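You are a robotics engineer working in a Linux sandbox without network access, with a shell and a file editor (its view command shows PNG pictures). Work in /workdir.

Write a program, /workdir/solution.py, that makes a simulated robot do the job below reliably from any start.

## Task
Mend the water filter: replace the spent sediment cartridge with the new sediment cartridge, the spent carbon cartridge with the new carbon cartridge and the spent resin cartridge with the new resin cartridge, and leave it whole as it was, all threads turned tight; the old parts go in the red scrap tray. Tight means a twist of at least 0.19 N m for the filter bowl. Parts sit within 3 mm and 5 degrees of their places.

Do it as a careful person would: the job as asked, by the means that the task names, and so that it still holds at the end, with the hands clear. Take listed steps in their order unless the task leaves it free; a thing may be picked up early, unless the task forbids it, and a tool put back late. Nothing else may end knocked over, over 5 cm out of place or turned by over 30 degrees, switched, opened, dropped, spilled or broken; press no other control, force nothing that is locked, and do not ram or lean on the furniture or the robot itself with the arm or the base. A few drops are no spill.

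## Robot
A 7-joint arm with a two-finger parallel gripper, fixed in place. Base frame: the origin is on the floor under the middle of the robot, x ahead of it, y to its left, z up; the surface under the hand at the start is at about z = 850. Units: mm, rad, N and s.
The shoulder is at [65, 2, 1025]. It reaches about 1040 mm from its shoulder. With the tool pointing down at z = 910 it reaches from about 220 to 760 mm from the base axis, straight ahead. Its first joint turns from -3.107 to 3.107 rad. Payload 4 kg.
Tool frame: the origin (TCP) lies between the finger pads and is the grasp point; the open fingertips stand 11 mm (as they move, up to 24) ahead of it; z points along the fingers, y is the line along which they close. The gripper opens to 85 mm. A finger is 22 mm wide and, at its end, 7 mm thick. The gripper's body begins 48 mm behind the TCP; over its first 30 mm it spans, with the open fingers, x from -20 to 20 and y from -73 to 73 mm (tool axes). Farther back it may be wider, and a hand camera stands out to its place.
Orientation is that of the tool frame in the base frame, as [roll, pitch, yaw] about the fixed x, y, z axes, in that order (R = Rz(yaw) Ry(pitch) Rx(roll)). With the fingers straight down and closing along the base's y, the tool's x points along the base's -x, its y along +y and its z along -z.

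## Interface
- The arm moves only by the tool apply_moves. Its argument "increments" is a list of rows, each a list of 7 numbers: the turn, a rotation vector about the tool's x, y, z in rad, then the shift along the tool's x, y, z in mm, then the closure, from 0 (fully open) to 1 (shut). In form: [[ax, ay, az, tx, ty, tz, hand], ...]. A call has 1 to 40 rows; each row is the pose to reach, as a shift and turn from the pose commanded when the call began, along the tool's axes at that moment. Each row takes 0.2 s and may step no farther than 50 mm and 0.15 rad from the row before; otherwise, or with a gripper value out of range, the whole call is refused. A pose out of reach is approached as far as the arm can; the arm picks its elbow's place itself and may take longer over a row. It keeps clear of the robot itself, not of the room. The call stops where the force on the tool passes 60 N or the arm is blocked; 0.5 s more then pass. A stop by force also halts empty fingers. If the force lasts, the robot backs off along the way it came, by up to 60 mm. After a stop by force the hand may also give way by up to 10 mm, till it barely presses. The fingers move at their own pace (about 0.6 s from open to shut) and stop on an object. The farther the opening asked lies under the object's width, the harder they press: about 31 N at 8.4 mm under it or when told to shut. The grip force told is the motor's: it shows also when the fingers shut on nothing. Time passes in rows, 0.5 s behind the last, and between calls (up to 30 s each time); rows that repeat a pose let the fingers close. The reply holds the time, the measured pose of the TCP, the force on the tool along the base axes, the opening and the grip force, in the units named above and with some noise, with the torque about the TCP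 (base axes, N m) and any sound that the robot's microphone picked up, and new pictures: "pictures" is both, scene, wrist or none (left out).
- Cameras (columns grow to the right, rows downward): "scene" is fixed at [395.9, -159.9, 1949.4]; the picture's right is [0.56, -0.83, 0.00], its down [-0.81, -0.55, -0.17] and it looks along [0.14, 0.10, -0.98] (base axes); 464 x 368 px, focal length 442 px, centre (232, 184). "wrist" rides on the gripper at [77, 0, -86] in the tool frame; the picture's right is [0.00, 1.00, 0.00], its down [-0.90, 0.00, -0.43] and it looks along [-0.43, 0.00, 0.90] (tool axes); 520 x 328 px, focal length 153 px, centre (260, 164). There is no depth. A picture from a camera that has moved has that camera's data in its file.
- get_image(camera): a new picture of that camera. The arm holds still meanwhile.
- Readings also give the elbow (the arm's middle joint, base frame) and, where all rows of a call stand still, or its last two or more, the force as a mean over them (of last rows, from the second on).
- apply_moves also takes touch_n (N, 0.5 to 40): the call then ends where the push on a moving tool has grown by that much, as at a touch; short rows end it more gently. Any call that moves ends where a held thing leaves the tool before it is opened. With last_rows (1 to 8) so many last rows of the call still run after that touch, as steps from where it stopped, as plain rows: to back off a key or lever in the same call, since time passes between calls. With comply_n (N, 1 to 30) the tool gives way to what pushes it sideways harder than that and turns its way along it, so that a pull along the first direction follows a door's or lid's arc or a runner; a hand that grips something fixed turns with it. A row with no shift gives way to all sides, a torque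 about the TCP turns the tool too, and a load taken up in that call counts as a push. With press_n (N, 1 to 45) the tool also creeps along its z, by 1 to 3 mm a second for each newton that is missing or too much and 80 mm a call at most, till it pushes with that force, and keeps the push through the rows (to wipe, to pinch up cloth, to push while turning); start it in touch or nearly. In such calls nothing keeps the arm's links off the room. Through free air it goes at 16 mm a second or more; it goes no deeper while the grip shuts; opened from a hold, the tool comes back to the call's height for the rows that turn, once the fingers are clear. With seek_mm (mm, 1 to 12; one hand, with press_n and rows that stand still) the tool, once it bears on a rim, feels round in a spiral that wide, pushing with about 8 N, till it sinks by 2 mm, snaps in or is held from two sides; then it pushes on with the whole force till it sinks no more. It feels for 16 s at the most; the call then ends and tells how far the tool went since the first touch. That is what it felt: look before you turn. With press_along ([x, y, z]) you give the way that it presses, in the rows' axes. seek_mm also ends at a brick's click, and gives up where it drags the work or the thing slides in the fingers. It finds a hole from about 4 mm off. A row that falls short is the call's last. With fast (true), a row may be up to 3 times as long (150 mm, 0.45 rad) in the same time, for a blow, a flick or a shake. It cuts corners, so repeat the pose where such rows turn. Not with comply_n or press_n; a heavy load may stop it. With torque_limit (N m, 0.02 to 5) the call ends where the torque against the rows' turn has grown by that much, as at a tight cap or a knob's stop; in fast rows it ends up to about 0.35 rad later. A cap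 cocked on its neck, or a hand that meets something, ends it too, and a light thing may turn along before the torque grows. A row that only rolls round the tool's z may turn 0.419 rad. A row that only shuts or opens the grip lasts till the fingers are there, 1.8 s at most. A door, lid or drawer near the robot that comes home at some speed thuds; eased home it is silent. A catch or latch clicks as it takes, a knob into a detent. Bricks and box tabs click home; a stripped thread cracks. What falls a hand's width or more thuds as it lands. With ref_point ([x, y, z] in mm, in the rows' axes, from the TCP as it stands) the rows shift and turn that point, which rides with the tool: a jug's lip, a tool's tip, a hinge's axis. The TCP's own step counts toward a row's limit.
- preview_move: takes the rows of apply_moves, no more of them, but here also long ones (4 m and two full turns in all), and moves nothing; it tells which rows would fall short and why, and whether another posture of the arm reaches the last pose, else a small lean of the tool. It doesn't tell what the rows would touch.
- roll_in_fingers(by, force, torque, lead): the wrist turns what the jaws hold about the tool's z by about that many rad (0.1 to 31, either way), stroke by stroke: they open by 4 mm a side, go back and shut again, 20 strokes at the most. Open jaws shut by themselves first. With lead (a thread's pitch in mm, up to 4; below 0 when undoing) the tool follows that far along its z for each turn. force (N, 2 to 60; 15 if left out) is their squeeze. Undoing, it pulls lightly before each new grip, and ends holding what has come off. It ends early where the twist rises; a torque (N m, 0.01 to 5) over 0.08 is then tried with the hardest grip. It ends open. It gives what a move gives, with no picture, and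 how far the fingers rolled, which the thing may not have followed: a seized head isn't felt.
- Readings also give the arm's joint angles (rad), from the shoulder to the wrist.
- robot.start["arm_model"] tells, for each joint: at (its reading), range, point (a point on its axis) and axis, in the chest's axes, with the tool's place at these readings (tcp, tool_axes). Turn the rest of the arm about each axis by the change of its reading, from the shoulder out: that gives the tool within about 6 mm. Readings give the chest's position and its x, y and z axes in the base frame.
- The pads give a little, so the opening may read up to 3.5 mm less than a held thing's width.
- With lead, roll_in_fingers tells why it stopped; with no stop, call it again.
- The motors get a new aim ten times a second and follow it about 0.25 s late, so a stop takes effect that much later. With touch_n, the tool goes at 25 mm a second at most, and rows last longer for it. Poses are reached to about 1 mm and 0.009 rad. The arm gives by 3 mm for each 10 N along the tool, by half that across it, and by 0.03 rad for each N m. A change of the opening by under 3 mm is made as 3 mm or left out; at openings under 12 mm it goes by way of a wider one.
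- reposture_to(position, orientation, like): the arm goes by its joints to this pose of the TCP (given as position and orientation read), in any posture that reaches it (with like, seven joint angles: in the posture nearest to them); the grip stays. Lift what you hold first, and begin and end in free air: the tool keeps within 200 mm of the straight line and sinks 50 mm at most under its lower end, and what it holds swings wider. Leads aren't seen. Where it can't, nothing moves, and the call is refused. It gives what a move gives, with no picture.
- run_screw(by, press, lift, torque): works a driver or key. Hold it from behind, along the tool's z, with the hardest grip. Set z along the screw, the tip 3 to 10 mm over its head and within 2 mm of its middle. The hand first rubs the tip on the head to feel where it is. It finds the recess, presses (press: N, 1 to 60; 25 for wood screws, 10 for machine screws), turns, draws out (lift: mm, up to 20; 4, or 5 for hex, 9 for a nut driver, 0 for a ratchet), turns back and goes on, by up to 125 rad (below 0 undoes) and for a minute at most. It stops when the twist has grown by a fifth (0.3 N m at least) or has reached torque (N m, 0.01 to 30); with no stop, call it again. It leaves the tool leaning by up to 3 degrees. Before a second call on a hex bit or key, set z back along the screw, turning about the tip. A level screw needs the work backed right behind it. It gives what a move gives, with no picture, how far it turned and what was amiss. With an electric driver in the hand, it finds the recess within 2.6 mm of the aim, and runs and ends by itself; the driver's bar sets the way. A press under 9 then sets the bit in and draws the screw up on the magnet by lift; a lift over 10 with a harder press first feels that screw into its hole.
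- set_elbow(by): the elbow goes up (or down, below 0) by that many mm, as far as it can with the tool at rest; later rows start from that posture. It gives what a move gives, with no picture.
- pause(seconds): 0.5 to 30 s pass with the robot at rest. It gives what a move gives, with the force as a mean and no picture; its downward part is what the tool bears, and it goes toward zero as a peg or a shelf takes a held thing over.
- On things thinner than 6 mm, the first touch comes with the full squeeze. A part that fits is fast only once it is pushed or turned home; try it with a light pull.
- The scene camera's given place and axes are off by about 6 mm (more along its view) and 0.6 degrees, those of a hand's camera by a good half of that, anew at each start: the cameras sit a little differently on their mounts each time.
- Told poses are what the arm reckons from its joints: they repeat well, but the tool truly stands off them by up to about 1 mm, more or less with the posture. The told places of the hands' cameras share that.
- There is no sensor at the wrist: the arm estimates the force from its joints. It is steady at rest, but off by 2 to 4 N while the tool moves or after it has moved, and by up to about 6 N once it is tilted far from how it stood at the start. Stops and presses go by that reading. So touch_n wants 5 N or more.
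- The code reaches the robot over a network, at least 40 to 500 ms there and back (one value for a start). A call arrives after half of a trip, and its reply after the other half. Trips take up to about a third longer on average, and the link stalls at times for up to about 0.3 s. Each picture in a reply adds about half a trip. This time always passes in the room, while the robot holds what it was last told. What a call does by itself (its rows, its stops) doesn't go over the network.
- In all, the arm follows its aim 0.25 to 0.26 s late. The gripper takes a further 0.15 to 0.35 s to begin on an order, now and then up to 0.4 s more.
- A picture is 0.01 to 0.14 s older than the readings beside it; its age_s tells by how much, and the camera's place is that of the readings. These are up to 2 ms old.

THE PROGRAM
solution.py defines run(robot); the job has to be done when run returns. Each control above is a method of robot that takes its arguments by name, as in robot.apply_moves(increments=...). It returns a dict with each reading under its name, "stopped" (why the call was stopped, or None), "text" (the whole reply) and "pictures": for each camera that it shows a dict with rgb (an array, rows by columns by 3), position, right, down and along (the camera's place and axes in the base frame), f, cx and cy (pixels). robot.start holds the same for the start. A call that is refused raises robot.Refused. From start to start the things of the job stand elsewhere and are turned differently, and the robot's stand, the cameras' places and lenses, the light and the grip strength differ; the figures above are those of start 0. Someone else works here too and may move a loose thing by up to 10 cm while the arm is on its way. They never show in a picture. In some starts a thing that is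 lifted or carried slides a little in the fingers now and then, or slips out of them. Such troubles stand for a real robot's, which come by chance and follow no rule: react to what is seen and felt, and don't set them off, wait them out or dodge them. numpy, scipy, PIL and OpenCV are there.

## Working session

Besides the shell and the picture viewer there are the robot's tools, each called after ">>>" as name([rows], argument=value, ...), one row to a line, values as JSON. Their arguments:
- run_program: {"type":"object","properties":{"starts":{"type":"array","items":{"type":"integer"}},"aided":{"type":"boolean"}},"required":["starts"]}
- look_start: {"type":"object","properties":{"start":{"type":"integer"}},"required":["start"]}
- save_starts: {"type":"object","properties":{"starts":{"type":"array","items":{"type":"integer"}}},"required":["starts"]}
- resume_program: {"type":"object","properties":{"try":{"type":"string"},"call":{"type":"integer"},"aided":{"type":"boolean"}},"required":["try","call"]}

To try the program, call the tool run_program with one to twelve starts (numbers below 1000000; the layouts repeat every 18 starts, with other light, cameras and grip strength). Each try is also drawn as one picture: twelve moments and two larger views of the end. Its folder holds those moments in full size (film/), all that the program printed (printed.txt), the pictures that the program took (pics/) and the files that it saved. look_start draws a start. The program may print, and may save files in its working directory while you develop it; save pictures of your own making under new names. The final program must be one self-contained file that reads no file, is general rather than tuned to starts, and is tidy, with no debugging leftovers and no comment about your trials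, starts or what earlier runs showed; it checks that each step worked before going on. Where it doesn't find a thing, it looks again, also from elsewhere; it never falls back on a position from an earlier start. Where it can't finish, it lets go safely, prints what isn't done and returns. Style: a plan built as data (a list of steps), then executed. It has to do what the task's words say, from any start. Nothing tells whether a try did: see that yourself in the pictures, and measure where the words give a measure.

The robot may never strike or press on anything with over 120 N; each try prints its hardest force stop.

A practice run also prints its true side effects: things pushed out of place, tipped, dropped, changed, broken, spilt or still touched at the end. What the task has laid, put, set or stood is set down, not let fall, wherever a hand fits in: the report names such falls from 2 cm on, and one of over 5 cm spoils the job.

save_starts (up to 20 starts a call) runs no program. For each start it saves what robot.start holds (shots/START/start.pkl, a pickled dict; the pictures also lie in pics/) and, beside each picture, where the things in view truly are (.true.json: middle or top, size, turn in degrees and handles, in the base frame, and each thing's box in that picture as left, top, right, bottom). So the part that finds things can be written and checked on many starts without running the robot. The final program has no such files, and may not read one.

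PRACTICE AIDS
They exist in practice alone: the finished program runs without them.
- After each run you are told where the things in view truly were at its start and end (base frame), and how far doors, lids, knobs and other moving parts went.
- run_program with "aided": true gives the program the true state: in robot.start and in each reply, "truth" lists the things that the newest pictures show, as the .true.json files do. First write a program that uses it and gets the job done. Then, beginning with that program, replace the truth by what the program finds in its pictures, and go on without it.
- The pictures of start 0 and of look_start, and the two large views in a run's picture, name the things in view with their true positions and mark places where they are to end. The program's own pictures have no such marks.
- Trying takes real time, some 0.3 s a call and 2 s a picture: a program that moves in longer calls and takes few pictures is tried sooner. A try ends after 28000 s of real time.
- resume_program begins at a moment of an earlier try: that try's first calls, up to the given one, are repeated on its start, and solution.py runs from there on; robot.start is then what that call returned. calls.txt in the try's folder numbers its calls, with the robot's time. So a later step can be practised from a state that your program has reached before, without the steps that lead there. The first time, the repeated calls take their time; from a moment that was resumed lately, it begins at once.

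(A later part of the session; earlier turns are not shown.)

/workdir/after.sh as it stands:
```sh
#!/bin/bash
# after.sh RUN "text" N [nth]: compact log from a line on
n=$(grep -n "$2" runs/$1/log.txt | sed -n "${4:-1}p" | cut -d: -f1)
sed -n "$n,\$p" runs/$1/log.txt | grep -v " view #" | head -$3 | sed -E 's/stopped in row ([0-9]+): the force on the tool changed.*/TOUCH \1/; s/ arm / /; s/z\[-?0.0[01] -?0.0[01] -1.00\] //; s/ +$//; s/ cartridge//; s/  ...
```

```bash
cd /workdir && W=170 ./after.sh 016_start5 "TEST DROP" 60 | grep -v "^ *[0-9.]* #[0-9]* .*\]$" | head -24; echo; Q=1 W=200 ./after.sh 016_start8 "TEST DROP ('new" 75 | grep -v "^ *[0-9.]* filter"| tail -52 | cut -c1-190
```

```text
 167.6 mishap TEST DROP ('bowl', False)
 167.6 step ===== unscrew the sediment bowl and stand it aside @99
 171.2 filter 0.89 144 [635.6 -46.2 886.0] h79.9 chg [0.1 0.2 -0.0] ['[-0.4 -0.2]']
 171.2 measure spent sediment 0.71 77 [649.8 35.0 885.6] h79.9  ERR[-0.2 1.0 -0.4] tilt0
 173.5 sightings sediment bowl | 0.54/0.56 [539 38 947] | 0.52/0.55 [541 43 908] | 0.46/0.62 [581 83 897][0.8 0.5 0.2] TRUE [([581, 85, 876.0], 92)]
 183.6 sightings sediment bowl | 0.67/0.78 [580 85 875][0.8 0.5 -0.0] | 0.26/0.38 [564 50 946] | 0.24/0.35 [558 50 909] TRUE [([581, 85, 876.0], 92)]
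 183.6 tray 0.82 102 [590.3 -357.1 850.0] h112.8
 193.1 measure sediment bowl 0.80 512 [533.3 54.2 877.7] ax[0.838 0.545 -0.023]  ERR[-0.5 -0.1 0.4] tilt92
 193.1 grasp sediment bowl 344 [560.1 71.8 878.0] ax[0.062 -0.138 -0.989] [-0.19 0.92 0.23]
 202.5 measure sediment bowl 0.58 138 [533.4 53.9 877.7] ax[0.846 0.533 -0.023]  ERR[0.1 -1.1 0.4] tilt92
 204.0 measure sediment bowl 0.57 129 [533.5 54.1 877.9] ax[0.841 0.541 -0.023]  ERR[-0.2 -0.4 0.6] tilt92
 209.9 hold sediment bowl 0.61 74 chg [-0.1 0.4 0.8] hold [-31.8 -0.3 0.5] ax[1.000 0.000 0.000]  ERR[-0.3 0.0 1.5] tilt92
 217.0 hold sediment bowl 0.51 62 chg [-0.0 0.1 -0.1] hold [-31.8 -0.2 0.6] ax[1.000 0.000 0.000]  ERR[-0.2 -0.2 1.4] tilt91
 217.0 place sediment bowl [419.3 95.1 877.0] ax[0.333 -0.943 0.000] LaidOnBench
 220.1 hold sediment bowl 0.42 61 chg [-0.2 0.5 -11.5] hold [-32.4 -0.2 12.0] ax[1.000 0.000 0.000]  ERR[0.1 0.3 -10.1] tilt91
 224.4 hold sediment bowl 0.39 57 chg [0.0 0.0 0.0] hold [-32.4 -0.2 12.0] ax[1.000 0.000 0.000]  ERR[0.2 0.3 -10.2] tilt91
 224.4 lower sediment bowl [0.2 0.3 -8.3] False
 224.4 hold sediment bowl 0.33 48 chg [0.0 0.0 0.0] hold [-32.4 -0.2 12.0] ax[1.000 0.000 0.000]  ERR[0.2 0.3 -10.2] tilt91
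 229.6 hold sediment bowl 0.51 67 chg [-0.3 0.0 7.4] hold [-32.5 0.0 4.6] ax[1.000 0.000 0.000]  ERR[-0.2 0.6 -2.7] tilt91
 229.6 place sediment bowl [420.2 89.4 877.0] ax[0.319 -0.948 0.000] LaidOnBench
 232.7 hold sediment bowl 0.43 62 chg [0.1 0.0 -7.1] hold [-32.4 -0.1 11.7] ax[1.000 0.000 0.000]  ERR[-0.4 0.3 -10.4] tilt91
 237.0 hold sediment bowl 0.39 56 chg [0.0 0.0 0.0] hold [-32.4 -0.1 11.7] ax[1.000 0.000 0.000]  ERR[-0.3 0.5 -10.0] tilt91
 237.0 lower sediment bowl [-0.3 0.6 -8.9] False
 237.0 hold sediment bowl 0.40 58 chg [-0.3 0.1 -0.9] hold [-32.6 0.2 12.6] ax[1.000 -0.000 0.000]  ERR[-0.7 0.6 -10.8] tilt91

 334.6 step ===== seat the new sediment @198
 336.6 #199 [633.0 413.3 1059.4] z[0.09 0.23 -0.97] o49.0 F[2 1 -1] q[0.53 0.96 -0.21 0.33 0.05 1.65 -0.40]
 339.2 #200 [618.6 397.6 1080.0] z[0.16 0.11 -0.98] o85.1 F[1 1 2] q[0.58 0.89 -0.19 0.40 0.16 1.67 -0.04]
 339.2 sightings new sediment | 0.83/0.89 [643 416 867][1.0 0.2 0.0] | 0.02/0.16 [670 426 898] | 0.00/0.06 [674 434 936] TRUE [([548, 317, 901.0], 0)]
 339.2 tray 0.00 0 [607.4 -369.8 850.0] h84.7
 341.8 #203 [730.2 416.9 1057.2] z[0.39 0.24 -0.89] o85.1 F[2 -1 2] q[0.52 0.95 -0.14 0.44 0.13 1.29 -0.36]
 345.9 #206 [578.9 399.5 1060.4] z[-0.03 0.16 -0.99] o85.1 F[2 1 2] q[0.50 0.92 -0.42 0.41 0.20 1.76 1.43]
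 348.3 #207 [506.1 385.2 1059.5] o85.1 F[1 2 0] q[0.53 0.77 -0.53 0.75 0.36 1.69 2.12]
 348.3 measure new sediment 0.75 231 [598.0 405.9 868.9] ax[0.976 0.219 0.007]  ERR[94.9 99.0 -31.8] tilt0
 348.3 bore 0.5972570180892944 0.7872670888900757
 348.3 grasp new sediment 402 [629.5 411.6 877.9] ax[-0.026 0.147 -0.989] [0.14 1.39 -0.32]
 354.6 #210 [589.6 403.1 1055.7] z[-0.02 0.18 -0.98] o49.0 F[2 1 0] q[0.52 0.94 -0.31 0.38 0.09 1.74 0.45]
 357.6 #211 [629.4 411.5 972.7] z[-0.02 0.15 -0.99] o49.0 F[2 1 -1] q[0.54 1.10 -0.18 0.27 0.02 1.70 -0.39]
 357.6 measure new sediment 0.68 76 [597.2 404.9 868.6] ax[0.976 0.219 0.007]  ERR[94.1 98.0 -32.1] tilt0
 359.2 #213 [632.5 413.1 933.6] z[0.01 0.17 -0.99] o49.0 F[1 2 16] q[0.52 1.03 -0.18 0.56 0.02 1.45 -0.38]
 360.2 #214 [631.8 413.8 933.5] z[0.01 0.17 -0.99] o49.0 F[-1 2 30] q[0.52 1.03 -0.18 0.56 0.02 1.45 -0.38]
 361.7 #215 [636.1 414.2 932.6] z[0.03 0.18 -0.98] o49.0 F[1 1 2] q[0.52 1.02 -0.18 0.59 0.02 1.41 -0.38] stopped in row 2: the arm was blocked (hand on something outside); the commanded pos
 361.7 mishap the was stopped in row 2: the arm was blocked (hand on something outside); the commanded pose is now the measured one
 361.7 step ===== seat the new sediment @215
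 363.7 #216 [634.6 414.3 1059.0] z[0.09 0.23 -0.97] o49.0 F[2 -1 1] q[0.54 0.98 -0.17 0.28 0.01 1.68 -0.38]
 366.3 #217 [618.5 397.9 1080.3] z[0.16 0.11 -0.98] o85.1 F[1 1 2] q[0.59 0.88 -0.15 0.40 0.13 1.66 -0.03]
 366.3 sightings new sediment | 0.81/0.86 [643 416 867][1.0 0.2 0.0] | 0.00/0.08 [677 441 898] | 0.00/0.08 [679 436 936] TRUE [([548, 317, 901.0], 0)]
 366.3 tray 0.00 0 [607.4 -369.8 850.0] h84.7
 368.9 #220 [730.1 415.4 1057.2] z[0.39 0.24 -0.89] o85.1 F[1 1 2] q[0.53 0.94 -0.10 0.46 0.09 1.28 -0.35]
 373.1 #223 [579.1 400.2 1061.3] z[-0.04 0.16 -0.99] o85.1 F[0 1 -0] q[0.52 0.95 -0.37 0.34 0.16 1.81 1.45]
 375.4 #224 [505.1 384.9 1059.2] o85.1 F[2 1 0] q[0.55 0.75 -0.45 0.76 0.30 1.68 2.15]
 375.4 measure new sediment 0.76 233 [597.9 405.9 868.7] ax[0.977 0.213 0.007]  ERR[94.9 98.7 -32.0] tilt0
 375.4 bore 0.440280944108963 0.747588038444519
 375.4 grasp new sediment 397 [629.4 411.4 877.9] ax[-0.025 0.147 -0.989] [0.14 1.39 -0.33]
 381.8 #227 [589.3 402.4 1054.8] z[-0.02 0.18 -0.98] o49.0 F[3 0 -0] q[0.53 0.92 -0.23 0.42 0.03 1.72 0.46]
 384.9 #228 [629.7 412.0 972.7] z[-0.03 0.15 -0.99] o49.0 F[1 -0 1] q[0.55 1.11 -0.11 0.24 -0.04 1.73 -0.39]
 384.9 measure new sediment 0.75 83 [597.3 405.0 868.4] ax[0.976 0.219 0.007]  ERR[94.2 98.1 -32.2] tilt0
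 386.5 #230 [632.3 413.6 933.3] z[0.01 0.17 -0.99] o49.0 F[0 1 15] q[0.54 1.03 -0.12 0.56 -0.04 1.46 -0.36]
 387.6 #231 [632.3 413.1 933.0] z[0.01 0.17 -0.98] o49.0 F[2 1 28] q[0.53 1.03 -0.12 0.57 -0.04 1.44 -0.36]
 389.1 #232 [633.8 413.7 932.0] z[0.03 0.18 -0.98] o49.0 F[-1 -1 2] q[0.53 1.01 -0.12 0.61 -0.04 1.41 -0.36] stopped in row 2: the arm was blocked (hand on something outside); the commanded 
 389.1 mishap the was stopped in row 2: the arm was blocked (hand on something outside); the commanded pose is now the measured one
 389.1 step ===== seat the new sediment @232
 391.1 #233 [632.2 412.6 1059.7] z[0.09 0.23 -0.97] o49.0 F[1 0 2] q[0.54 0.94 -0.11 0.35 -0.04 1.64 -0.38]
 393.5 #234 [618.4 397.6 1079.6] z[0.16 0.12 -0.98] o85.1 F[1 -1 1] q[0.60 0.88 -0.09 0.41 0.07 1.66 -0.02]
 393.5 sightings new sediment | 0.81/0.86 [643 415 867][1.0 0.2 0.0] | 0.00/0.08 [679 436 936] | 0.00/0.06 [675 440 898] TRUE [([548, 317, 901.0], 0)]
 393.5 tray 0.00 0 [607.4 -369.8 850.0] h84.7
 396.1 #237 [730.1 416.7 1057.3] z[0.39 0.24 -0.89] o85.1 F[3 1 1] q[0.55 0.94 -0.04 0.45 0.04 1.28 -0.33]
 400.2 #240 [578.9 399.6 1060.6] z[-0.04 0.15 -0.99] o85.1 F[-0 -0 2] q[0.53 0.94 -0.32 0.35 0.12 1.80 1.45]
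 402.6 #241 [506.9 382.9 1059.2] o85.1 F[1 0 -0] q[0.56 0.75 -0.40 0.76 0.27 1.68 2.17]
 402.6 measure new sediment 0.73 225 [597.9 405.9 869.0] ax[0.977 0.214 0.006]  ERR[94.8 98.8 -31.7] tilt0
 402.6 bore 0.5681982636451721 0.8263062834739685
 402.6 grasp new sediment 402 [629.3 411.5 877.9] ax[-0.026 0.147 -0.989] [0.14 1.39 -0.33]
 408.9 #244 [589.8 402.6 1055.2] z[-0.02 0.18 -0.98] o49.0 F[-0 0 -0] q[0.54 0.92 -0.19 0.40 -0.01 1.73 0.47]
 411.9 #245 [628.5 412.4 973.1] z[-0.03 0.15 -0.99] o49.0 F[1 -2 1] q[0.56 1.10 -0.07 0.27 -0.08 1.71 -0.38]
 411.9 measure new sediment 0.73 80 [597.6 405.1 868.7] ax[0.976 0.219 0.006]  ERR[94.5 98.2 -32.0] tilt0
 413.5 #247 [632.6 412.5 933.1] z[0.01 0.17 -0.99] o49.0 F[0 3 17] q[0.54 1.03 -0.07 0.56 -0.07 1.45 -0.35]
 414.5 #248 [632.6 414.2 933.4] z[0.01 0.17 -0.98] o49.0 F[1 2 30] q[0.55 1.03 -0.07 0.56 -0.07 1.45 -0.35]
```

```bash
cd /workdir && ls && wc -l src/*.py && cat src/job.py
```

```text
after.sh
build.py
data.py
dev.py
dev_013.py
dsum.py
kin.py
last.py
lg.sh
lib0.py
mont.py
mounts.pkl
off.py
pics
runs
sheet.py
shots
solution.py
src
src_014
start0
sub.py
summ.py
t1.py
t10.py
t11.py
t12.py
t2.py
t3.py
t3b.py
t3c.py
t4.py
t5.py
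t6.py
t7.py
t8.py
t9.py
t_common.py
v
   72 src/collect.py
   35 src/drop.py
   81 src/eyes.py
   83 src/geom.py
  140 src/goals.py
    9 src/head0.py
  721 src/job.py
  252 src/motion.py
  152 src/parts.py
  290 src/shapes.py
    2 src/short.py
   62 src/trace.py
  115 src/view.py
 2014 total
# ----------------------------------------------------------------------------
# Finding, taking and putting parts
# ----------------------------------------------------------------------------

CARRY_HEIGHT = BENCH + 165      # a carried part's foot passes over the filter at this height
SEEN = 0.45                     # the share of its outline by which a part is recognised


class Workshop:
    """What the robot knows about the bench, and its ways to handle the parts."""

    def __init__(self, robot):
        self.arm = Arm(robot)
        self.eyes = Eyes(robot, self.arm)
        self.bar = Part("steady bar", BAR, 34, 26)
        self.bowls = {k: Part(f"{k} bowl", BOWL, 50, 92, screwed=True) for k in KINDS}
        self.new = {k: Part(f"new {k} cartridge", cartridge(CAP_COLOURS[k], NEW_COLOURS[k]), 37, 84) for k in KINDS}
        self.spent = {k: Part(f"spent {k} cartridge", cartridge(CAP_COLOURS[k], "brown"), 37, 84) for k in KINDS}
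        self.parts = [self.bar, *self.bowls.values(), *self.new.values(), *self.spent.values()]
        self.filter = self.tray = None
        self.offsets = dict(zip(KINDS, (-PITCH, 0.0, PITCH)))   # of each kind's station, along the filter
        self.held = self.hold = None    # the part in the hand, and its pose in the tool frame
        self.whereabouts = None         # where a part that is missing should be sought first
        self.bench = OnBench(self)

    # Looking

    def look(self):
        view = self.eyes.look()
        if self.held:
            self.check_hold(view)
            view.cover([self.held.pose.place(self.held.shape.hull(3))])
        return view

    def check_hold(self, view):
        """Measures how the held part sits in the fingers; it may have slid."""
        part, hand = self.held, self.arm.pose
        expected = hand @ self.hold
        axes = turn(bearing(np.cross(hand.R[:, 1], UP)) * UP)

        def refit(pose, spread):
            return fit(part.looks(pose), pose, [view], spread, axes, hand.p, reaches=(3, 2, 1.5))

        best = max((refit(expected.shifted(-slide * UP), [0, 0.5, 4, 0, 0, 0]) for slide in (0, -4, 4, 8, 12, 16)),
                   key=lambda f: f.count - 0.3 * norm(f.pose.p - expected.p))
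        freer = refit(best.pose, [2, 0.5, 3, 0, 0 if part.round else 0.03, 0])
        if not part.round or not stands(expected) or freer.count > 1.4 * best.count + 3:
            best = freer
        part.pose = best.pose if best.support > 0.4 else expected
        self.hold = hand.inverse() @ part.pose
        trace("hold", self, best, expected)

    def go_over(self, p, twist=0.0, height=BENCH + 230):
        """Takes the empty hand to where its camera looks down on p."""
        heading = self.arm.azimuth(p) + twist
        spot = point(p, height) - 25 * direction(heading)
        spot = self.arm.around(self.arm.azimuth(spot), np.clip(self.arm.radius(spot), 300, 800), height)
        self.arm.set_opening(FULL_OPEN)
        self.arm.travel(Pose(spot, orient(heading)))

    def overlook(self, azimuth):
        """Pictures of the bench in this direction, from high up."""
        self.arm.set_opening(FULL_OPEN)
        self.arm.travel(Pose(self.arm.around(azimuth, 400, BENCH + 330), orient(azimuth, 0.25)))
        self.arm.raise_elbow()
        return self.eyes.survey()

    def outlooks(self, p):
        """Pictures from one place after another, first toward p."""
        for aside in (0, 0.5, -0.5, 1.0, -1.0):
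            yield self.overlook(self.arm.azimuth(p) + aside)

    def clutter(self, but):
        clutter = Clutter(self.eyes.recent, self.arm.shoulder)
        if but is not self.held:
            clutter.leave_out(but.shape, but.pose, 10)
        clutter.leave_out(TRAY, self.tray, -1)
        clutter.add([(p.shape, p.pose) for p in self.parts if p.pose and p is not but]
                    + [(block, self.filter.at_height(BENCH)) for block in FILTER_BASE]
                    + [(wall, self.tray @ pose) for wall, pose in TRAY_WALLS])
        return clutter

    def find_tray(self, views):
        """Returns whether the tray shows well in one of the views."""
        lies = [upright(BENCH * UP, a) for a in np.arange(30) * np.pi / 30]
        for view in views:
            starts = [pose for _, pose in search(TRAY, lies, [view], self.filter.p, 600, step=6, least=0.5)[:2]]
            fits = [fit(TRAY, pose, [view], [6, 6, 0, 0, 0, 0.06]) for pose in starts + [self.tray] if pose]
            best = max(fits, key=lambda f: f.count, default=None)
            trace("tray", best)
            if best and best.support > 0.55 and best.count > 50:
                self.move_tray(best.pose)
                return True
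        return False

    def move_tray(self, pose):
        if self.tray:
            pose = upright(pose.p, self.tray.heading + wrap(2 * (pose.heading - self.tray.heading)) / 2)
            for part in self.spent.values():
                if part.pose and part is not self.held and InTray(self).holds(part):
                    part.pose = pose @ self.tray.inverse() @ part.pose
        self.tray = pose

    def find_filter_again(self, views):
        """Refits the filter to the pegs and collars of the bowls that are on it."""
        row = Row(BOWL, [self.offsets[kind] for kind in KINDS if self.bowls[kind].screwed])
        spread = [3, 3, 0.3, 0, 0, 0.03]
        best = fit(row, self.filter, views, spread)
        if best.support < 0.78:
            lies = [upright(SEAT * UP, self.filter.heading + a) for a in np.arange(-0.7, 0.71, 0.04)]
            starts = search(row, lies, views[-1:], self.filter.p, 160, step=3, least=0.03)[:6]
            best = max([best] + [fit(row, pose, views, spread) for _, pose in starts], key=lambda f: f.count)
        trace("filter", self, best)
        if best.support < 0.55 or best.count < 40:
            raise Mishap("the filter is not to be seen")
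        self.move_filter(best.pose.at_height(SEAT))

    def move_filter(self, pose):
        for part in self.parts:
            if part.pose and part is not self.held and self.on_filter(part):
                part.pose = pose @ self.filter.inverse() @ part.pose
        self.filter = pose

    def on_filter(self, part):
        x, y, z = self.filter.inverse().place(part.pose.p)
        return stands(part.pose) and abs(wrap(2 * np.pi * x / PITCH)) < 0.5 and abs(y) < 6 and abs(x) < 90 and z > -6

    def measure(self, part, views):
        """Refits a part near where it was last seen; returns whether the newest view shows it."""
        pose, newest = part.pose, views[-1:]
        span = 20 if part.round else 110    # a bar that was moved along its length still fits in part
        found = search(part.looks(pose), [Pose(pose.p[2] * UP, pose.R)], newest, pose.p, span, step=2, least=0.1)
        best = max((part.fit(start, newest) for start in [pose] + [p for _, p in found[:2]]), key=lambda f: f.count)
        trace("measure", self, part, best)
        if best.support < (SEEN if level(pose) else 0.7 * SEEN) or best.count < 20:
            return False
        stayed = len(views) > 1 and norm(best.pose.p - pose.p) < 6
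        part.pose = part.fit(best.pose, views).pose if stayed else best.pose
        return True

    def sightings(self, part, views, centre, span, fallen=True):
        """Fits of what looks like the part and is not known to be something else, the likeliest first."""
        taken = part.misses + [p.middle for p in self.parts if p.pose and p is not part and p.width == part.width]
        rated = []
        for view in views:
            for lies in part.lies(fallen):
                shape, step = part.looks(lies[0]), 3 if span < 100 else 4
                for score, pose in search(shape, lies, [view], centre, span, step, least=0.12)[:25]:
                    found = part.fit(pose, [view], studied=False)
                    if all(norm((middle_of(shape, found.pose) - other)[:2]) > 28 for other in taken):
                        rated.append((np.sqrt(score) * found.support * min(found.count / 30, 1), found))
        trace("sightings", self, part, rated)
        return [found for merit, found in sorted(rated, key=lambda r: -r[0]) if merit > 0.2]

    def locate(self, part):
        """Seeks a part whose place is not known, and looks at what it finds from close by."""
        near = self.filter.p if self.whereabouts is None else self.whereabouts
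        part.misses = []
        for views in self.outlooks(near):
            for found in self.sightings(part, views, self.arm.shoulder, 920)[:4]:
                middle = middle_of(part.shape, found.pose)
                if all(norm((middle - miss)[:2]) > 28 for miss in part.misses):
                    if self.inspect(part, middle):
                        return
                    part.misses.append(middle)
        if self.inspect(part, near):
            return
        raise Mishap(f"the {part.name} is not to be seen")

    def inspect(self, part, spot):
        """Looks down on a spot; returns whether the part is about there, and notes how it lies."""
        self.go_over(spot)
        views = self.eyes.survey()[:1]
        found = [f for f in self.sightings(part, views, spot, 90) if f.support > SEEN]
        part.pose = found[0].pose if found else None
        if found and (not level(part.pose) or part.pose.p[2] > BENCH + 9):
            self.study_fallen(part, views)
        elif found and part.is_cartridge and self.bore(part.pose.place(part.shape.height * UP), UP, views) < 0.6:
            part.pose = part.pose.turned([np.pi, 0, 0], part.middle)
        return bool(found)

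    def study_fallen(self, part, views):
        """Looks at a fallen part from both ends: for its true height, and for the bore in a cartridge's foot."""
        self.find_tray(views)
        for heading in (part.lengthwise, part.lengthwise + np.pi):
            spot = part.middle + (140 if part.is_cartridge else 70) * direction(heading)
            azimuth = self.arm.azimuth(spot)
            spot = self.arm.around(azimuth, np.clip(self.arm.radius(spot), 290, 800), max(BENCH + 210, part.top + 70))
            self.arm.travel(Pose(spot, orient(azimuth + np.clip(wrap(heading - azimuth), -2.3, 2.3))))
            views = views + self.eyes.survey()[:1]
        loose = fit(part.looks(part.pose), part.pose, views, [10, 10, 12, 0.25, 0.25, 0.25],
                    reaches=(8, 6, 5, 3, 2, 1.5))
        trace("measure", self, part, loose)
        if loose.support > 0.4:
            part.pose = upright(loose.pose.p, loose.pose.heading) if level(loose.pose) else loose.pose
        if part.is_cartridge and not stands(part.pose):
            foot = self.bore(part.pose.p, -part.pose.axis, views)
            top = self.bore(part.pose.place(part.shape.height * UP), part.pose.axis, views)
            trace("bore", foot, top)
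            if top < foot:
                part.pose = part.pose.turned(np.pi * part.pose.R[:, 0], part.middle)

    @staticmethod
    def bore(centre, normal, views):
        """How bright the middle of a cartridge's end is against the rest of it: low at the bore."""
        a = unit(np.cross(normal, [0.3, 0.5, 0.8]))
        angles = np.arange(12)[:, None] * np.pi / 6
        ring = np.cos(angles) * a + np.sin(angles) * np.cross(normal, a)
        facing = [(unit(v.camera.p - centre) @ normal, k) for k, v in enumerate(views)
                  if v.sees(centre + 12 * ring).min() > 0.9]
        cos, best = max(facing, default=(0, 0))
        if cos < 0.2:
            return 0.88
        value, project = views[best].hsv[2], views[best].project
        middle = sample(value, project(centre + np.vstack([1.5 * ring, 4 * ring])))
        return float(np.percentile(middle, 20) / np.median(sample(value, project(centre + 12 * ring))))

    # Choosing how to hold a part and where to put it

    def best_pose(self, part, places, hold, twists, clutter, rise=0.0):
        """The cheapest of the places, spun to suit the hand, as (cost, pose).

        The arm should also reach `rise` higher without tipping the part.
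        """
        best = (np.inf, None)
        for place, cost in places:
            points = hand_points(part.width + (20 if level(place) else 14))
            for pose in part.spins(place, hold, self.arm.azimuth(place.p), twists) if cost < best[0] else ():
                hand = pose @ hold.inverse()
                higher = hand.shifted(rise * UP)
                total = cost + 6 * abs(self.arm.wrist_angles(hand)[2]) + 100 * abs(hand.R[2, 1])
                total += 3 * max(SPARE - self.arm.spare(higher), 0) + 600 * self.arm.overbend(higher)
                if total < best[0] and hand.axis[2] < -0.42 and self.arm.reaches(hand, 8 if clutter else 2):
                    if hand.place(points)[:, 2].min() > BENCH - 0.5:
                        total += clutter.intrusion(hand.place(points)) if clutter else 0
                        best = min(best, (total, pose), key=lambda b: b[0])
        return best

    def ways(self, part, goal, clutter):
        """The goal and the detours by way of the bench, each with its places."""
        ways = [(goal, 0), (self.bench, 150)]
        if part.round and not stands(part.pose):
            ways.append((LaidOnBench(self), 250))
        return [(way, [(pose, cost + detour) for pose, cost in way.places(part, clutter)]) for way, detour in ways]

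    def best_way(self, part, hold, ways, clutter):
        """Where a part that is held like this is best put, as (cost, way, pose)."""
        best = (np.inf, None, None)
        for way, places in ways:
            if not way.fitted or hold.axis[2] < -np.cos(0.5):
                cost, pose = self.best_pose(part, [place for place in places if place[1] < best[0]], hold,
                                            way.twists, None if way.fitted else clutter, way.guided + 10)
                best = min(best, (cost, way, pose), key=lambda b: b[0])
        return best

    def cost_to_stand_up(self, part, pose, clutter):
        return min(self.best_pose(part, [(pose, awkward)], hold, ANY_TWIST, clutter, 25)[0]
                   for hold, awkward in part.holds(pose)[:20:4])

    def choose_grasp(self, part, goal):
        """The hand's best pose to take a part toward its goal, as (cost, hand)."""
        clutter = self.clutter(part)
        ways, seated = self.ways(part, goal, clutter), self.on_filter(part)
        twists, around = (OnFilter.twists, None) if seated else (ANY_TWIST, clutter)
< truncated lines 320-440 >
...elf, bowl, twist):
        """Shuts the fingers on a bowl on its neck, with the tool on the thread's axis."""
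        def hand():
            return Pose(bowl.pose.place(bowl.grip_height * UP), orient(self.arm.azimuth(bowl.pose.p) + twist))

        self.approach(bowl, hand())
        self.arm.move(hand(), tolerance=0.8)
        self.arm.open_to(0)

    def unscrew(self, bowl):
        """Turns a bowl under a light pull, so that it rises off its neck as soon as the thread lets go."""
        self.grip_on_axis(bowl, -STROKE / 2)
        first, seat = self.arm.pose, bowl.pose
        for stroke in range(9):
            gripped = self.arm.pose
            for third in range(3):
                tight = stroke == third == 0 and seat.p[2] < SEAT + 3
                self.arm.twist(-STROKE / 3, pull=0 if tight else 5)
                if self.arm.pose.p[2] > gripped.p[2] + 6:
                    bowl.pose, bowl.screwed = seat.shifted((self.arm.pose.p[2] - first.p[2]) * UP), False
                    return self.take_hold(bowl)
            self.arm.open_to(bowl.width + 18)
            risen = min((stroke + 1) * STROKE * THREAD_LEAD / (2 * np.pi), SEAT + THREAD_RUN - seat.p[2])
            self.arm.move(first.shifted(risen * UP), tolerance=1.0)
            self.arm.open_to(0)
        self.arm.open_to(bowl.width + 18)
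        raise Mishap(f"the {bowl.name} does not come off")

    def lift_off(self, load):
        """Lifts the held part straight off its place, without a turn that might catch a thread.

        `load` is what the empty hand bore.
        """
        part, start = self.held, self.arm.pose
        covers_cartridge = part.shape is BOWL and self.on_filter(part)
        self.lift(16, step=8)
        if self.arm.load - load > 10:
            self.arm.move(start, step=4)
            self.held, part.screwed = None, covers_cartridge
            self.arm.open_to(part.width + 18)
            raise Mishap(f"the {part.name} does not come free")
        if covers_cartridge:
            self.lift(SEAT + 104 - (self.arm.pose @ self.hold).p[2])

    def put(self, goal):
        """Sets the held part down by touch, at the goal or on the way to it, and lets go."""
        part = self.held
        for _ in range(4):
            clutter = self.clutter(part)
            _, way, place = self.best_way(part, self.hold, self.ways(part, goal, clutter), clutter)
            if place is None:
                break
            floor = CARRY_HEIGHT + max(pose.p[2] - pose.place(part.shape.hull())[:, 2].min()
                                       for pose in (part.pose, place))
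            self.carry(way.lookout(part, place).at_height(floor), "travel", floor=floor)
            view = self.look()
            self.eyes.recent = self.eyes.recent[-5:] + [view]
            place = way.review(part, place, view)
            trace("place", self, part, place, way)
            if place:
                self.carry(place.at_height(floor))
                if self.lower(part, place, way):
                    self.release()
                    if way is not goal and part.pose:
                        self.inspect(part, part.middle)
                    return
        raise Mishap(f"there is no way to put the {part.name} down")

    def lower(self, part, place, goal):
        """Returns whether the held part has come to rest at its place; if not, it is lifted again."""
        def height():
            self.look()
            return part.pose.p[2] - place.p[2]

        clear = goal.guided + 9
        self.carry(place.shifted(clear * UP))
        self.look()
        self.carry(place.shifted(clear * UP), tolerance=0.7 if goal.fitted else 3)
        touched = clear > 40 and self.carry(place.shifted(20 * UP), "feel", step=5)
        touched = touched or self.carry(place.shifted(-8 * UP), "feel", step=2.5)
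        if height() > 4:
            touched = self.carry(place.shifted(-8 * UP), "feel", step=2.5)
            if height() > 4 and goal.fitted:
                self.arm.press_down(12, seek_mm=5)
                self.carry((self.arm.pose @ self.hold).at_height(place.p[2] - 8), "feel", step=2.5)
        trace("lower", self, part, place, touched)
        if touched and height() < (4 if goal.fitted else 8):
            if goal.fitted:
                self.arm.press_down(goal.push)
            return True
        self.lift(clear + 10 - height())
        return False

    def release(self):
        """Opens, rises, and looks at how the part has stayed."""
        part, self.held = self.held, None
        part.pose = self.arm.pose @ self.hold
        if stands(part.pose):
            part.pose = upright(part.pose.p, part.pose.heading)
        self.arm.open_to(part.width + 14)
        self.arm.move(self.arm.pose.at_height(max(part.top + 70, BENCH + 140)), step=15)
        if not self.measure(part, [self.look()]):
            self.whereabouts, part.pose = part.pose.p, None

    def pick(self, part, goal):
        """Takes a part and lifts it off its place; a fallen one may have to be nudged clear instead."""
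        load = self.arm.load
        if part.screwed:
            self.unscrew(part)
        else:
            cost, hand = self.choose_grasp(part, goal)
            loose = not (stands(part.pose) if part.round else self.on_filter(part))
            if loose and (part.cramped or cost > CLASH):
                return self.nudge(part)
            if hand is None:
                raise Mishap(f"the {part.name} is out of reach")
            self.approach(part, hand)
            self.close_on(part)
        self.lift_off(load)

    def bring(self, part, goal):
        """Gets a part to its goal from wherever it is, if need be in stages."""
        for _ in range(8):
            if self.held is not part:
                if part.pose is None:
                    self.locate(part)
                if goal.holds(part):
                    return
                self.pick(part, goal)
            if self.held:
                self.put(goal)
        raise Mishap(f"the {part.name} does not get to its place")

    def recover(self, mishap):
        """Makes ready to try again."""
        dropped = isinstance(mishap, Dropped)
        if dropped:
            self.whereabouts = self.arm.pose.p
            self.held.pose, self.held = None, None
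        self.rise()
        if dropped:
            self.check_filter()


# ----------------------------------------------------------------------------
# The steps of the job
# ----------------------------------------------------------------------------

class Job(Workshop):
    def station(self, kind):
        return OnFilter(self, self.offsets[kind], SEAT, guided=18, push=15)

    def find_filter(self):
        """Finds the filter by its bar."""
        azimuth = self.arm.azimuth(self.arm.pose.p)
        self.arm.settle_posture(Pose(self.arm.around(azimuth, 380, BENCH + 330), orient(azimuth)))
        lies = [upright(BAR_SEAT * UP, a) for a in np.arange(45) * np.pi / 45]
        for views in self.outlooks(self.arm.pose.p):
            for view in views:
                for _, pose in search(BAR, lies, [view], self.arm.shoulder, 900, least=0.6)[:1]:
                    if self.bar.fit(pose, [view]).support > 0.65:
                        self.filter = pose.at_height(SEAT)
                        return
        raise Mishap("the filter is not to be seen")

    def find_scrap_tray(self):
        for views in self.outlooks(self.tray.p if self.tray else self.filter.p):
            if self.find_tray(views):
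                return
        raise Mishap("the red tray is not to be seen")

    def calibrate(self):
        """Views of the bar from all round tell where it is and how the cameras sit on their mounts."""
        far, scene = self.overlook(self.arm.azimuth(self.filter.p))
        lies = [upright(BAR_SEAT * UP, self.filter.heading + a) for a in np.arange(-0.8, 0.81, 0.05)]
        found = search(BAR, lies, [far], self.filter.p, 160, least=0.5)
        if not found:
            raise Mishap("the steady bar is not to be seen")
        bar = fit(BAR, found[0][1], [far], [8, 8, 0, 0, 0, 0.05]).pose
        azimuth, views = self.arm.azimuth(bar.p), [far]
        for twist, aside in ((1.5, 0), (0, 45), (0, -45), (-1.5, 0)):
            spot = point(bar.p + aside * direction(azimuth + np.pi / 2), BENCH + 205)
            self.arm.travel(Pose(spot, orient(azimuth + twist)))
            views.append(self.eyes.look())
        found = fit(BAR, bar, views, [8, 8, 0.5, 0, 0, 0.05], mount_spread=[3, 3, 6, 0.006, 0.006, 0.006],
                    reaches=(10, 8, 6, 4, 3, 2, 1.5, 1.5))
        trace("calibrate", self, found)
        if found.support < 0.65:
            raise Mishap("the views of the steady bar do not agree")
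        self.eyes.mount["wrist"] = found.mount
        self.bar.pose, self.filter = found.pose, found.pose.at_height(SEAT)
        self.eyes.mount["scene"] = self.scene_mount(scene)
        self.eyes.recent = [far, scene]
        for part in self.new.values():
            found = self.sightings(part, [far, scene], self.arm.shoulder, 920, fallen=False)
            part.pose = found[0].pose if found else None

    def scene_mount(self, view):
        """The shift of the scene camera that puts the bar where the wrist camera found it."""
        lie = Pose(BAR_SEAT * UP, self.bar.pose.R)
        for _, pose in search(BAR, [lie], [view], self.bar.pose.p, 40, step=2, least=0.5)[:1]:
            off = self.bar.pose.p - fit(BAR, pose, [view], [4, 4, 0, 0, 0, 0.02]).pose.p
            mount = np.concatenate([view.camera.R.T @ (view.camera.p + off - view.told.p), np.zeros(3)])
            view.remount(mount)
            return mount
        return self.eyes.mount["scene"]

    def take_bar_off(self):
        if self.bar.pose is None:
            self.locate(self.bar)
            if abs(self.bar.pose.p[2] - BAR_SEAT) < 4:
                self.filter = upright(point(self.bar.pose.p, SEAT), self.bar.pose.heading)
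        self.bring(self.bar, self.bench)

    def tell_stations_apart(self):
        """The caps of the spent cartridges show their colours through the bowls."""
        self.go_over(self.filter.p)
        view = self.look()
        self.find_filter_again([view])
        ring = 14 * direction(np.arange(24) * np.pi / 12) + 92 * UP
        offsets = (-PITCH, 0.0, PITCH)
        r, g, b = np.array([np.median(sample(view.rgb, view.project(self.filter.place(ring + [x, 0, 0]))), axis=0)
                            for x in offsets]).T
        picks = {"sediment": np.argmax(b / r), "carbon": np.argmax(g * g / (r * b)), "resin": np.argmax(r / g)}
        trace("stations", r, g, b, picks)
        if len(set(picks.values())) < 3:
            raise Mishap("the cartridges' colours are unclear")
        for kind, k in picks.items():
            self.offsets[kind] = offsets[k]
            self.bowls[kind].pose = self.spent[kind].pose = self.station(kind).pose()

    def take_bowl_off(self, kind):
        if self.bowls[kind].screwed:
            self.overlook(self.arm.azimuth(self.filter.p))
            self.go_over(self.filter.p)
            self.find_filter_again([self.look()])
        self.bring(self.bowls[kind], self.bench)

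    def scrap_spent(self, kind):
        if not self.held:
            self.find_scrap_tray()
        self.bring(self.spent[kind], InTray(self))

    def seat_new(self, kind):
        part = self.new[kind]
        if not self.held and part.pose and not self.on_filter(part):
            self.whereabouts = part.pose.p
            self.inspect(part, part.middle)
        self.bring(part, self.station(kind))

    def put_bowl_on(self, kind):
        bowl = self.bowls[kind]
        if self.held is not bowl:
            self.seat_new(kind)
        self.bring(bowl, OnFilter(self, self.offsets[kind], SEAT + THREAD_RUN, guided=86, push=6))

    def tighten_bowl(self, kind):
        bowl = self.bowls[kind]
        self.grip_on_axis(bowl, STROKE / 2)
        for _ in range(3):
            stopped, _ = self.arm.roll(by=24, force=30, lead=THREAD_LEAD, torque=TIGHT)
            if stopped:
                break
        self.arm.move(self.arm.pose.shifted(55 * UP), step=12)
        bowl.pose = self.station(kind).pose()
        if not self.measure(bowl, [self.look()]) or "torque asked for" not in stopped or bowl.pose.p[2] > SEAT + 2.5:
            raise Mishap(f"the {bowl.name} is not tight")
        bowl.screwed = True

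    def put_bar_on(self):
        if not self.held:
            self.overlook(self.arm.azimuth(self.filter.p))
        self.bring(self.bar, OnFilter(self, 0.0, BAR_SEAT, guided=13, push=6))

    def withdraw(self):
        self.overlook(self.arm.azimuth(self.filter.p))

    def let_go_safely(self):
        if self.held:
            self.put(self.bench)
        self.arm.move(self.arm.pose.at_height(max(self.arm.pose.p[2], BENCH + 260)))
        self.arm.open_to(FULL_OPEN)


# ----------------------------------------------------------------------------
# The plan
# ----------------------------------------------------------------------------

@dataclass(frozen=True)
class Step:
    title: str
    action: object
    arguments: tuple = ()
    tries: int = 8


def build_plan():
    plan = [Step("find the filter", Job.find_filter),
            Step("calibrate the cameras", Job.calibrate),
            Step("find the scrap tray", Job.find_scrap_tray),
            Step("take the steady bar off", Job.take_bar_off),
            Step("tell the stations apart", Job.tell_stations_apart)]
    for kind in KINDS:
        plan += [Step(f"unscrew the {kind} bowl and stand it aside", Job.take_bowl_off, (kind,)),
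                 Step(f"put the spent {kind} cartridge in the scrap tray", Job.scrap_spent, (kind,)),
                 Step(f"seat the new {kind} cartridge", Job.seat_new, (kind,)),
                 Step(f"put the {kind} bowl back", Job.put_bowl_on, (kind,)),
                 Step(f"screw the {kind} bowl tight", Job.tighten_bowl, (kind,))]
    return plan + [Step("put the steady bar back", Job.put_bar_on),
                   Step("take the hand clear", Job.withdraw)]


def execute(job, step, robot):
    """Does a step, trying again after a mishap; returns whether it worked."""
    mishap = None
    for _ in range(step.tries):
        try:
            trace("step", job, step)
            if mishap:
                job.recover(mishap)
            step.action(job, *step.arguments)
            return True
        except (Mishap, robot.Refused) as error:
            mishap = error
            trace("mishap", error)
            print(f"{step.title}: {error}")
    return False


def run(robot):
    job, plan = Job(robot), build_plan()
    for done, step in enumerate(plan):
        if not execute(job, step, robot):
            execute(job, Step("let go safely", Job.let_go_safely, tries=3), robot)
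            print("Not done: " + "; ".join(later.title for later in plan[done:]))
            return
    print("The filter is mended.")
```

```bash
cd /workdir && sed -n 258,400p src/job.py
```

```text
                   for hold, awkward in part.holds(pose)[:20:4])

    def choose_grasp(self, part, goal):
        """The hand's best pose to take a part toward its goal, as (cost, hand)."""
        clutter = self.clutter(part)
        ways, seated = self.ways(part, goal, clutter), self.on_filter(part)
        twists, around = (OnFilter.twists, None) if seated else (ANY_TWIST, clutter)
        best = (np.inf, None)
        for hold, awkward in part.holds(part.pose):
            if not seated or hold.axis[2] < -np.cos(0.5):
                cost, source = self.best_pose(part, [(part.pose, awkward)], hold, twists, around, 25)
                if cost < best[0]:
                    cost += self.best_way(part, hold, ways, clutter)[0]
                    best = min(best, (cost, source @ hold.inverse()), key=lambda b: b[0])
        trace("grasp", self, part, best)
        return best

    # Handling

    def approach(self, part, hand):
        """Brings the open fingers round a part, checking on the way that it is still there."""
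        planned = part.pose

        def aim(lift):
            now, was = part.middle, middle_of(part.shape, planned)
            along = 0 if part.round and stands(planned) else 2 if part.round else 0
            swing = wrap(bearing(part.pose.R[:, along]) - bearing(planned.R[:, along]))
            target = hand.turned(swing * UP, was).shifted(now - was)
            return target.at_height(max(target.p[2], min(hand.p[2], BENCH + 28)) + lift)

        above = part.top + 30 - hand.p[2]
        self.arm.set_opening(part.width + (18 if level(planned) else 12))
        self.arm.travel(aim(above + 55))
        views = [self.look()]
        self.confirm(part, views, 25)
        self.arm.move(aim(above))
        self.confirm(part, views + [self.look()], 12)
        self.arm.move(aim(above), tolerance=1.2)
        if self.arm.feel(aim(0), step=5) and self.arm.pose.p[2] > aim(0).p[2] + 5:
            part.cramped = True
            raise Mishap(f"something is in the way of the {part.name}")
        if level(planned):
            self.confirm(part, [self.look()], 8)

    def confirm(self, part, views, leeway):
        before = part.pose
        if not self.measure(part, views) or norm((part.pose.p - before.p)[:2]) > leeway:
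            part.pose = before
            self.lose(part)

    def lose(self, part):
        self.whereabouts = part.pose.p
        if part.round and self.on_filter(part):
            self.rise()
            self.check_filter()
        else:
            part.pose = None
        raise Mishap(f"the {part.name} is not where it was")

    def check_filter(self):
        """Finds the filter afresh, and sees whether the loose part on it is still there."""
        self.go_over(self.filter.p)
        view = self.look()
        self.find_filter_again([view])
        bowls = [bowl.pose.p for bowl in self.bowls.values() if bowl.pose]
        for part in self.parts:
            if part.round and part.pose and self.on_filter(part) and not part.screwed:
                covered = part.is_cartridge and any(norm(part.pose.p - p) < 20 for p in bowls)
                if not covered and not self.measure(part, [view]):
                    part.pose = None

    def rise(self):
        self.arm.move(self.arm.pose.at_height(max(self.arm.pose.p[2], BENCH + 210)))

    def nudge(self, part):
        """Rolls, tips or drags a fallen part toward its freer side, under the shut fingertips."""
        clutter, middle, along = self.clutter(part), part.middle, direction(part.lengthwise)
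        bottom = middle.copy()
        bottom[2] -= min(part.top - middle[2], part.shape.radius) - 8
        gaps = np.arange(4, 41, 2.0)

        def room(side):
            line = bottom + np.linspace(-40, 40, 9)[:, None] * along
            blocked = clutter.intrusion(line + (part.shape.radius + gaps)[:, None, None] * side) > 15
            return np.append(gaps[blocked], 40)[0]

        def hand(side, heading):
            return self.arm.within_reach(Pose(point(middle - 8 * side, part.top + TIPS[2]), orient(heading)))

        def awkward(pose):
            return clutter.intrusion(pose.place(hand_points(0)) + 3 * UP) + 40 * abs(self.arm.wrist_angles(pose)[2])

        side = max((np.cross(UP, along), np.cross(along, UP)),
                   key=lambda s: room(s) - 0.1 * abs(self.arm.radius(middle + 40 * s) - 480))
        start = min((hand(side, bearing(side) + a) for a in (0, np.pi)), key=awkward)
        trace("nudge", part.name, side.round(2), room(side), room(-side))
        self.arm.set_opening(0)
        self.arm.travel(start.shifted(15 * UP))
        if self.arm.feel(start.shifted((middle[2] - part.top) * UP), step=2):
            self.arm.press_down(6, by=np.clip(2 * room(side) - 22, 12, 36) * side)
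        self.rise()
        part.cramped = False
        self.inspect(part, middle)

    def close_on(self, part):
        self.arm.open_to(0)
        if abs(self.arm.opening - part.width) > 4:
            self.arm.open_to(part.width + 18)
            self.lose(part)
        self.take_hold(part)

    def take_hold(self, part):
        hand = self.arm.pose
        side = -1 if part.round else np.sign(hand.R[:, 1] @ part.pose.R[:, 1])
        hold = hand.inverse() @ squared(part.pose, hand, side * hand.R[:, 1])
        self.held, self.hold = part, hold.shifted([0, -hold.place(part.grip_height * UP)[1], 0])
        self.arm.set_opening(0)
        self.arm.load_width = part.width
        self.look()

    def carry(self, pose, how="move", **options):
        """Moves the hand so that the held part comes to a pose."""
        return getattr(self.arm, how)(pose @ self.hold.inverse(), self.hold.p, **options)

    def lift(self, by, step=12.0):
        self.carry((self.arm.pose @ self.hold).shifted(by * UP), step=step)

    def grip_on_axis(self, bowl, twist):
        """Shuts the fingers on a bowl on its neck, with the tool on the thread's axis."""
        def hand():
            return Pose(bowl.pose.place(bowl.grip_height * UP), orient(self.arm.azimuth(bowl.pose.p) + twist))

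        self.approach(bowl, hand())
        self.arm.move(hand(), tolerance=0.8)
        self.arm.open_to(0)

    def unscrew(self, bowl):
        """Turns a bowl under a light pull, so that it rises off its neck as soon as the thread lets go."""
        self.grip_on_axis(bowl, -STROKE / 2)
        first, seat = self.arm.pose, bowl.pose
        for stroke in range(9):
            gripped = self.arm.pose
            for third in range(3):
```

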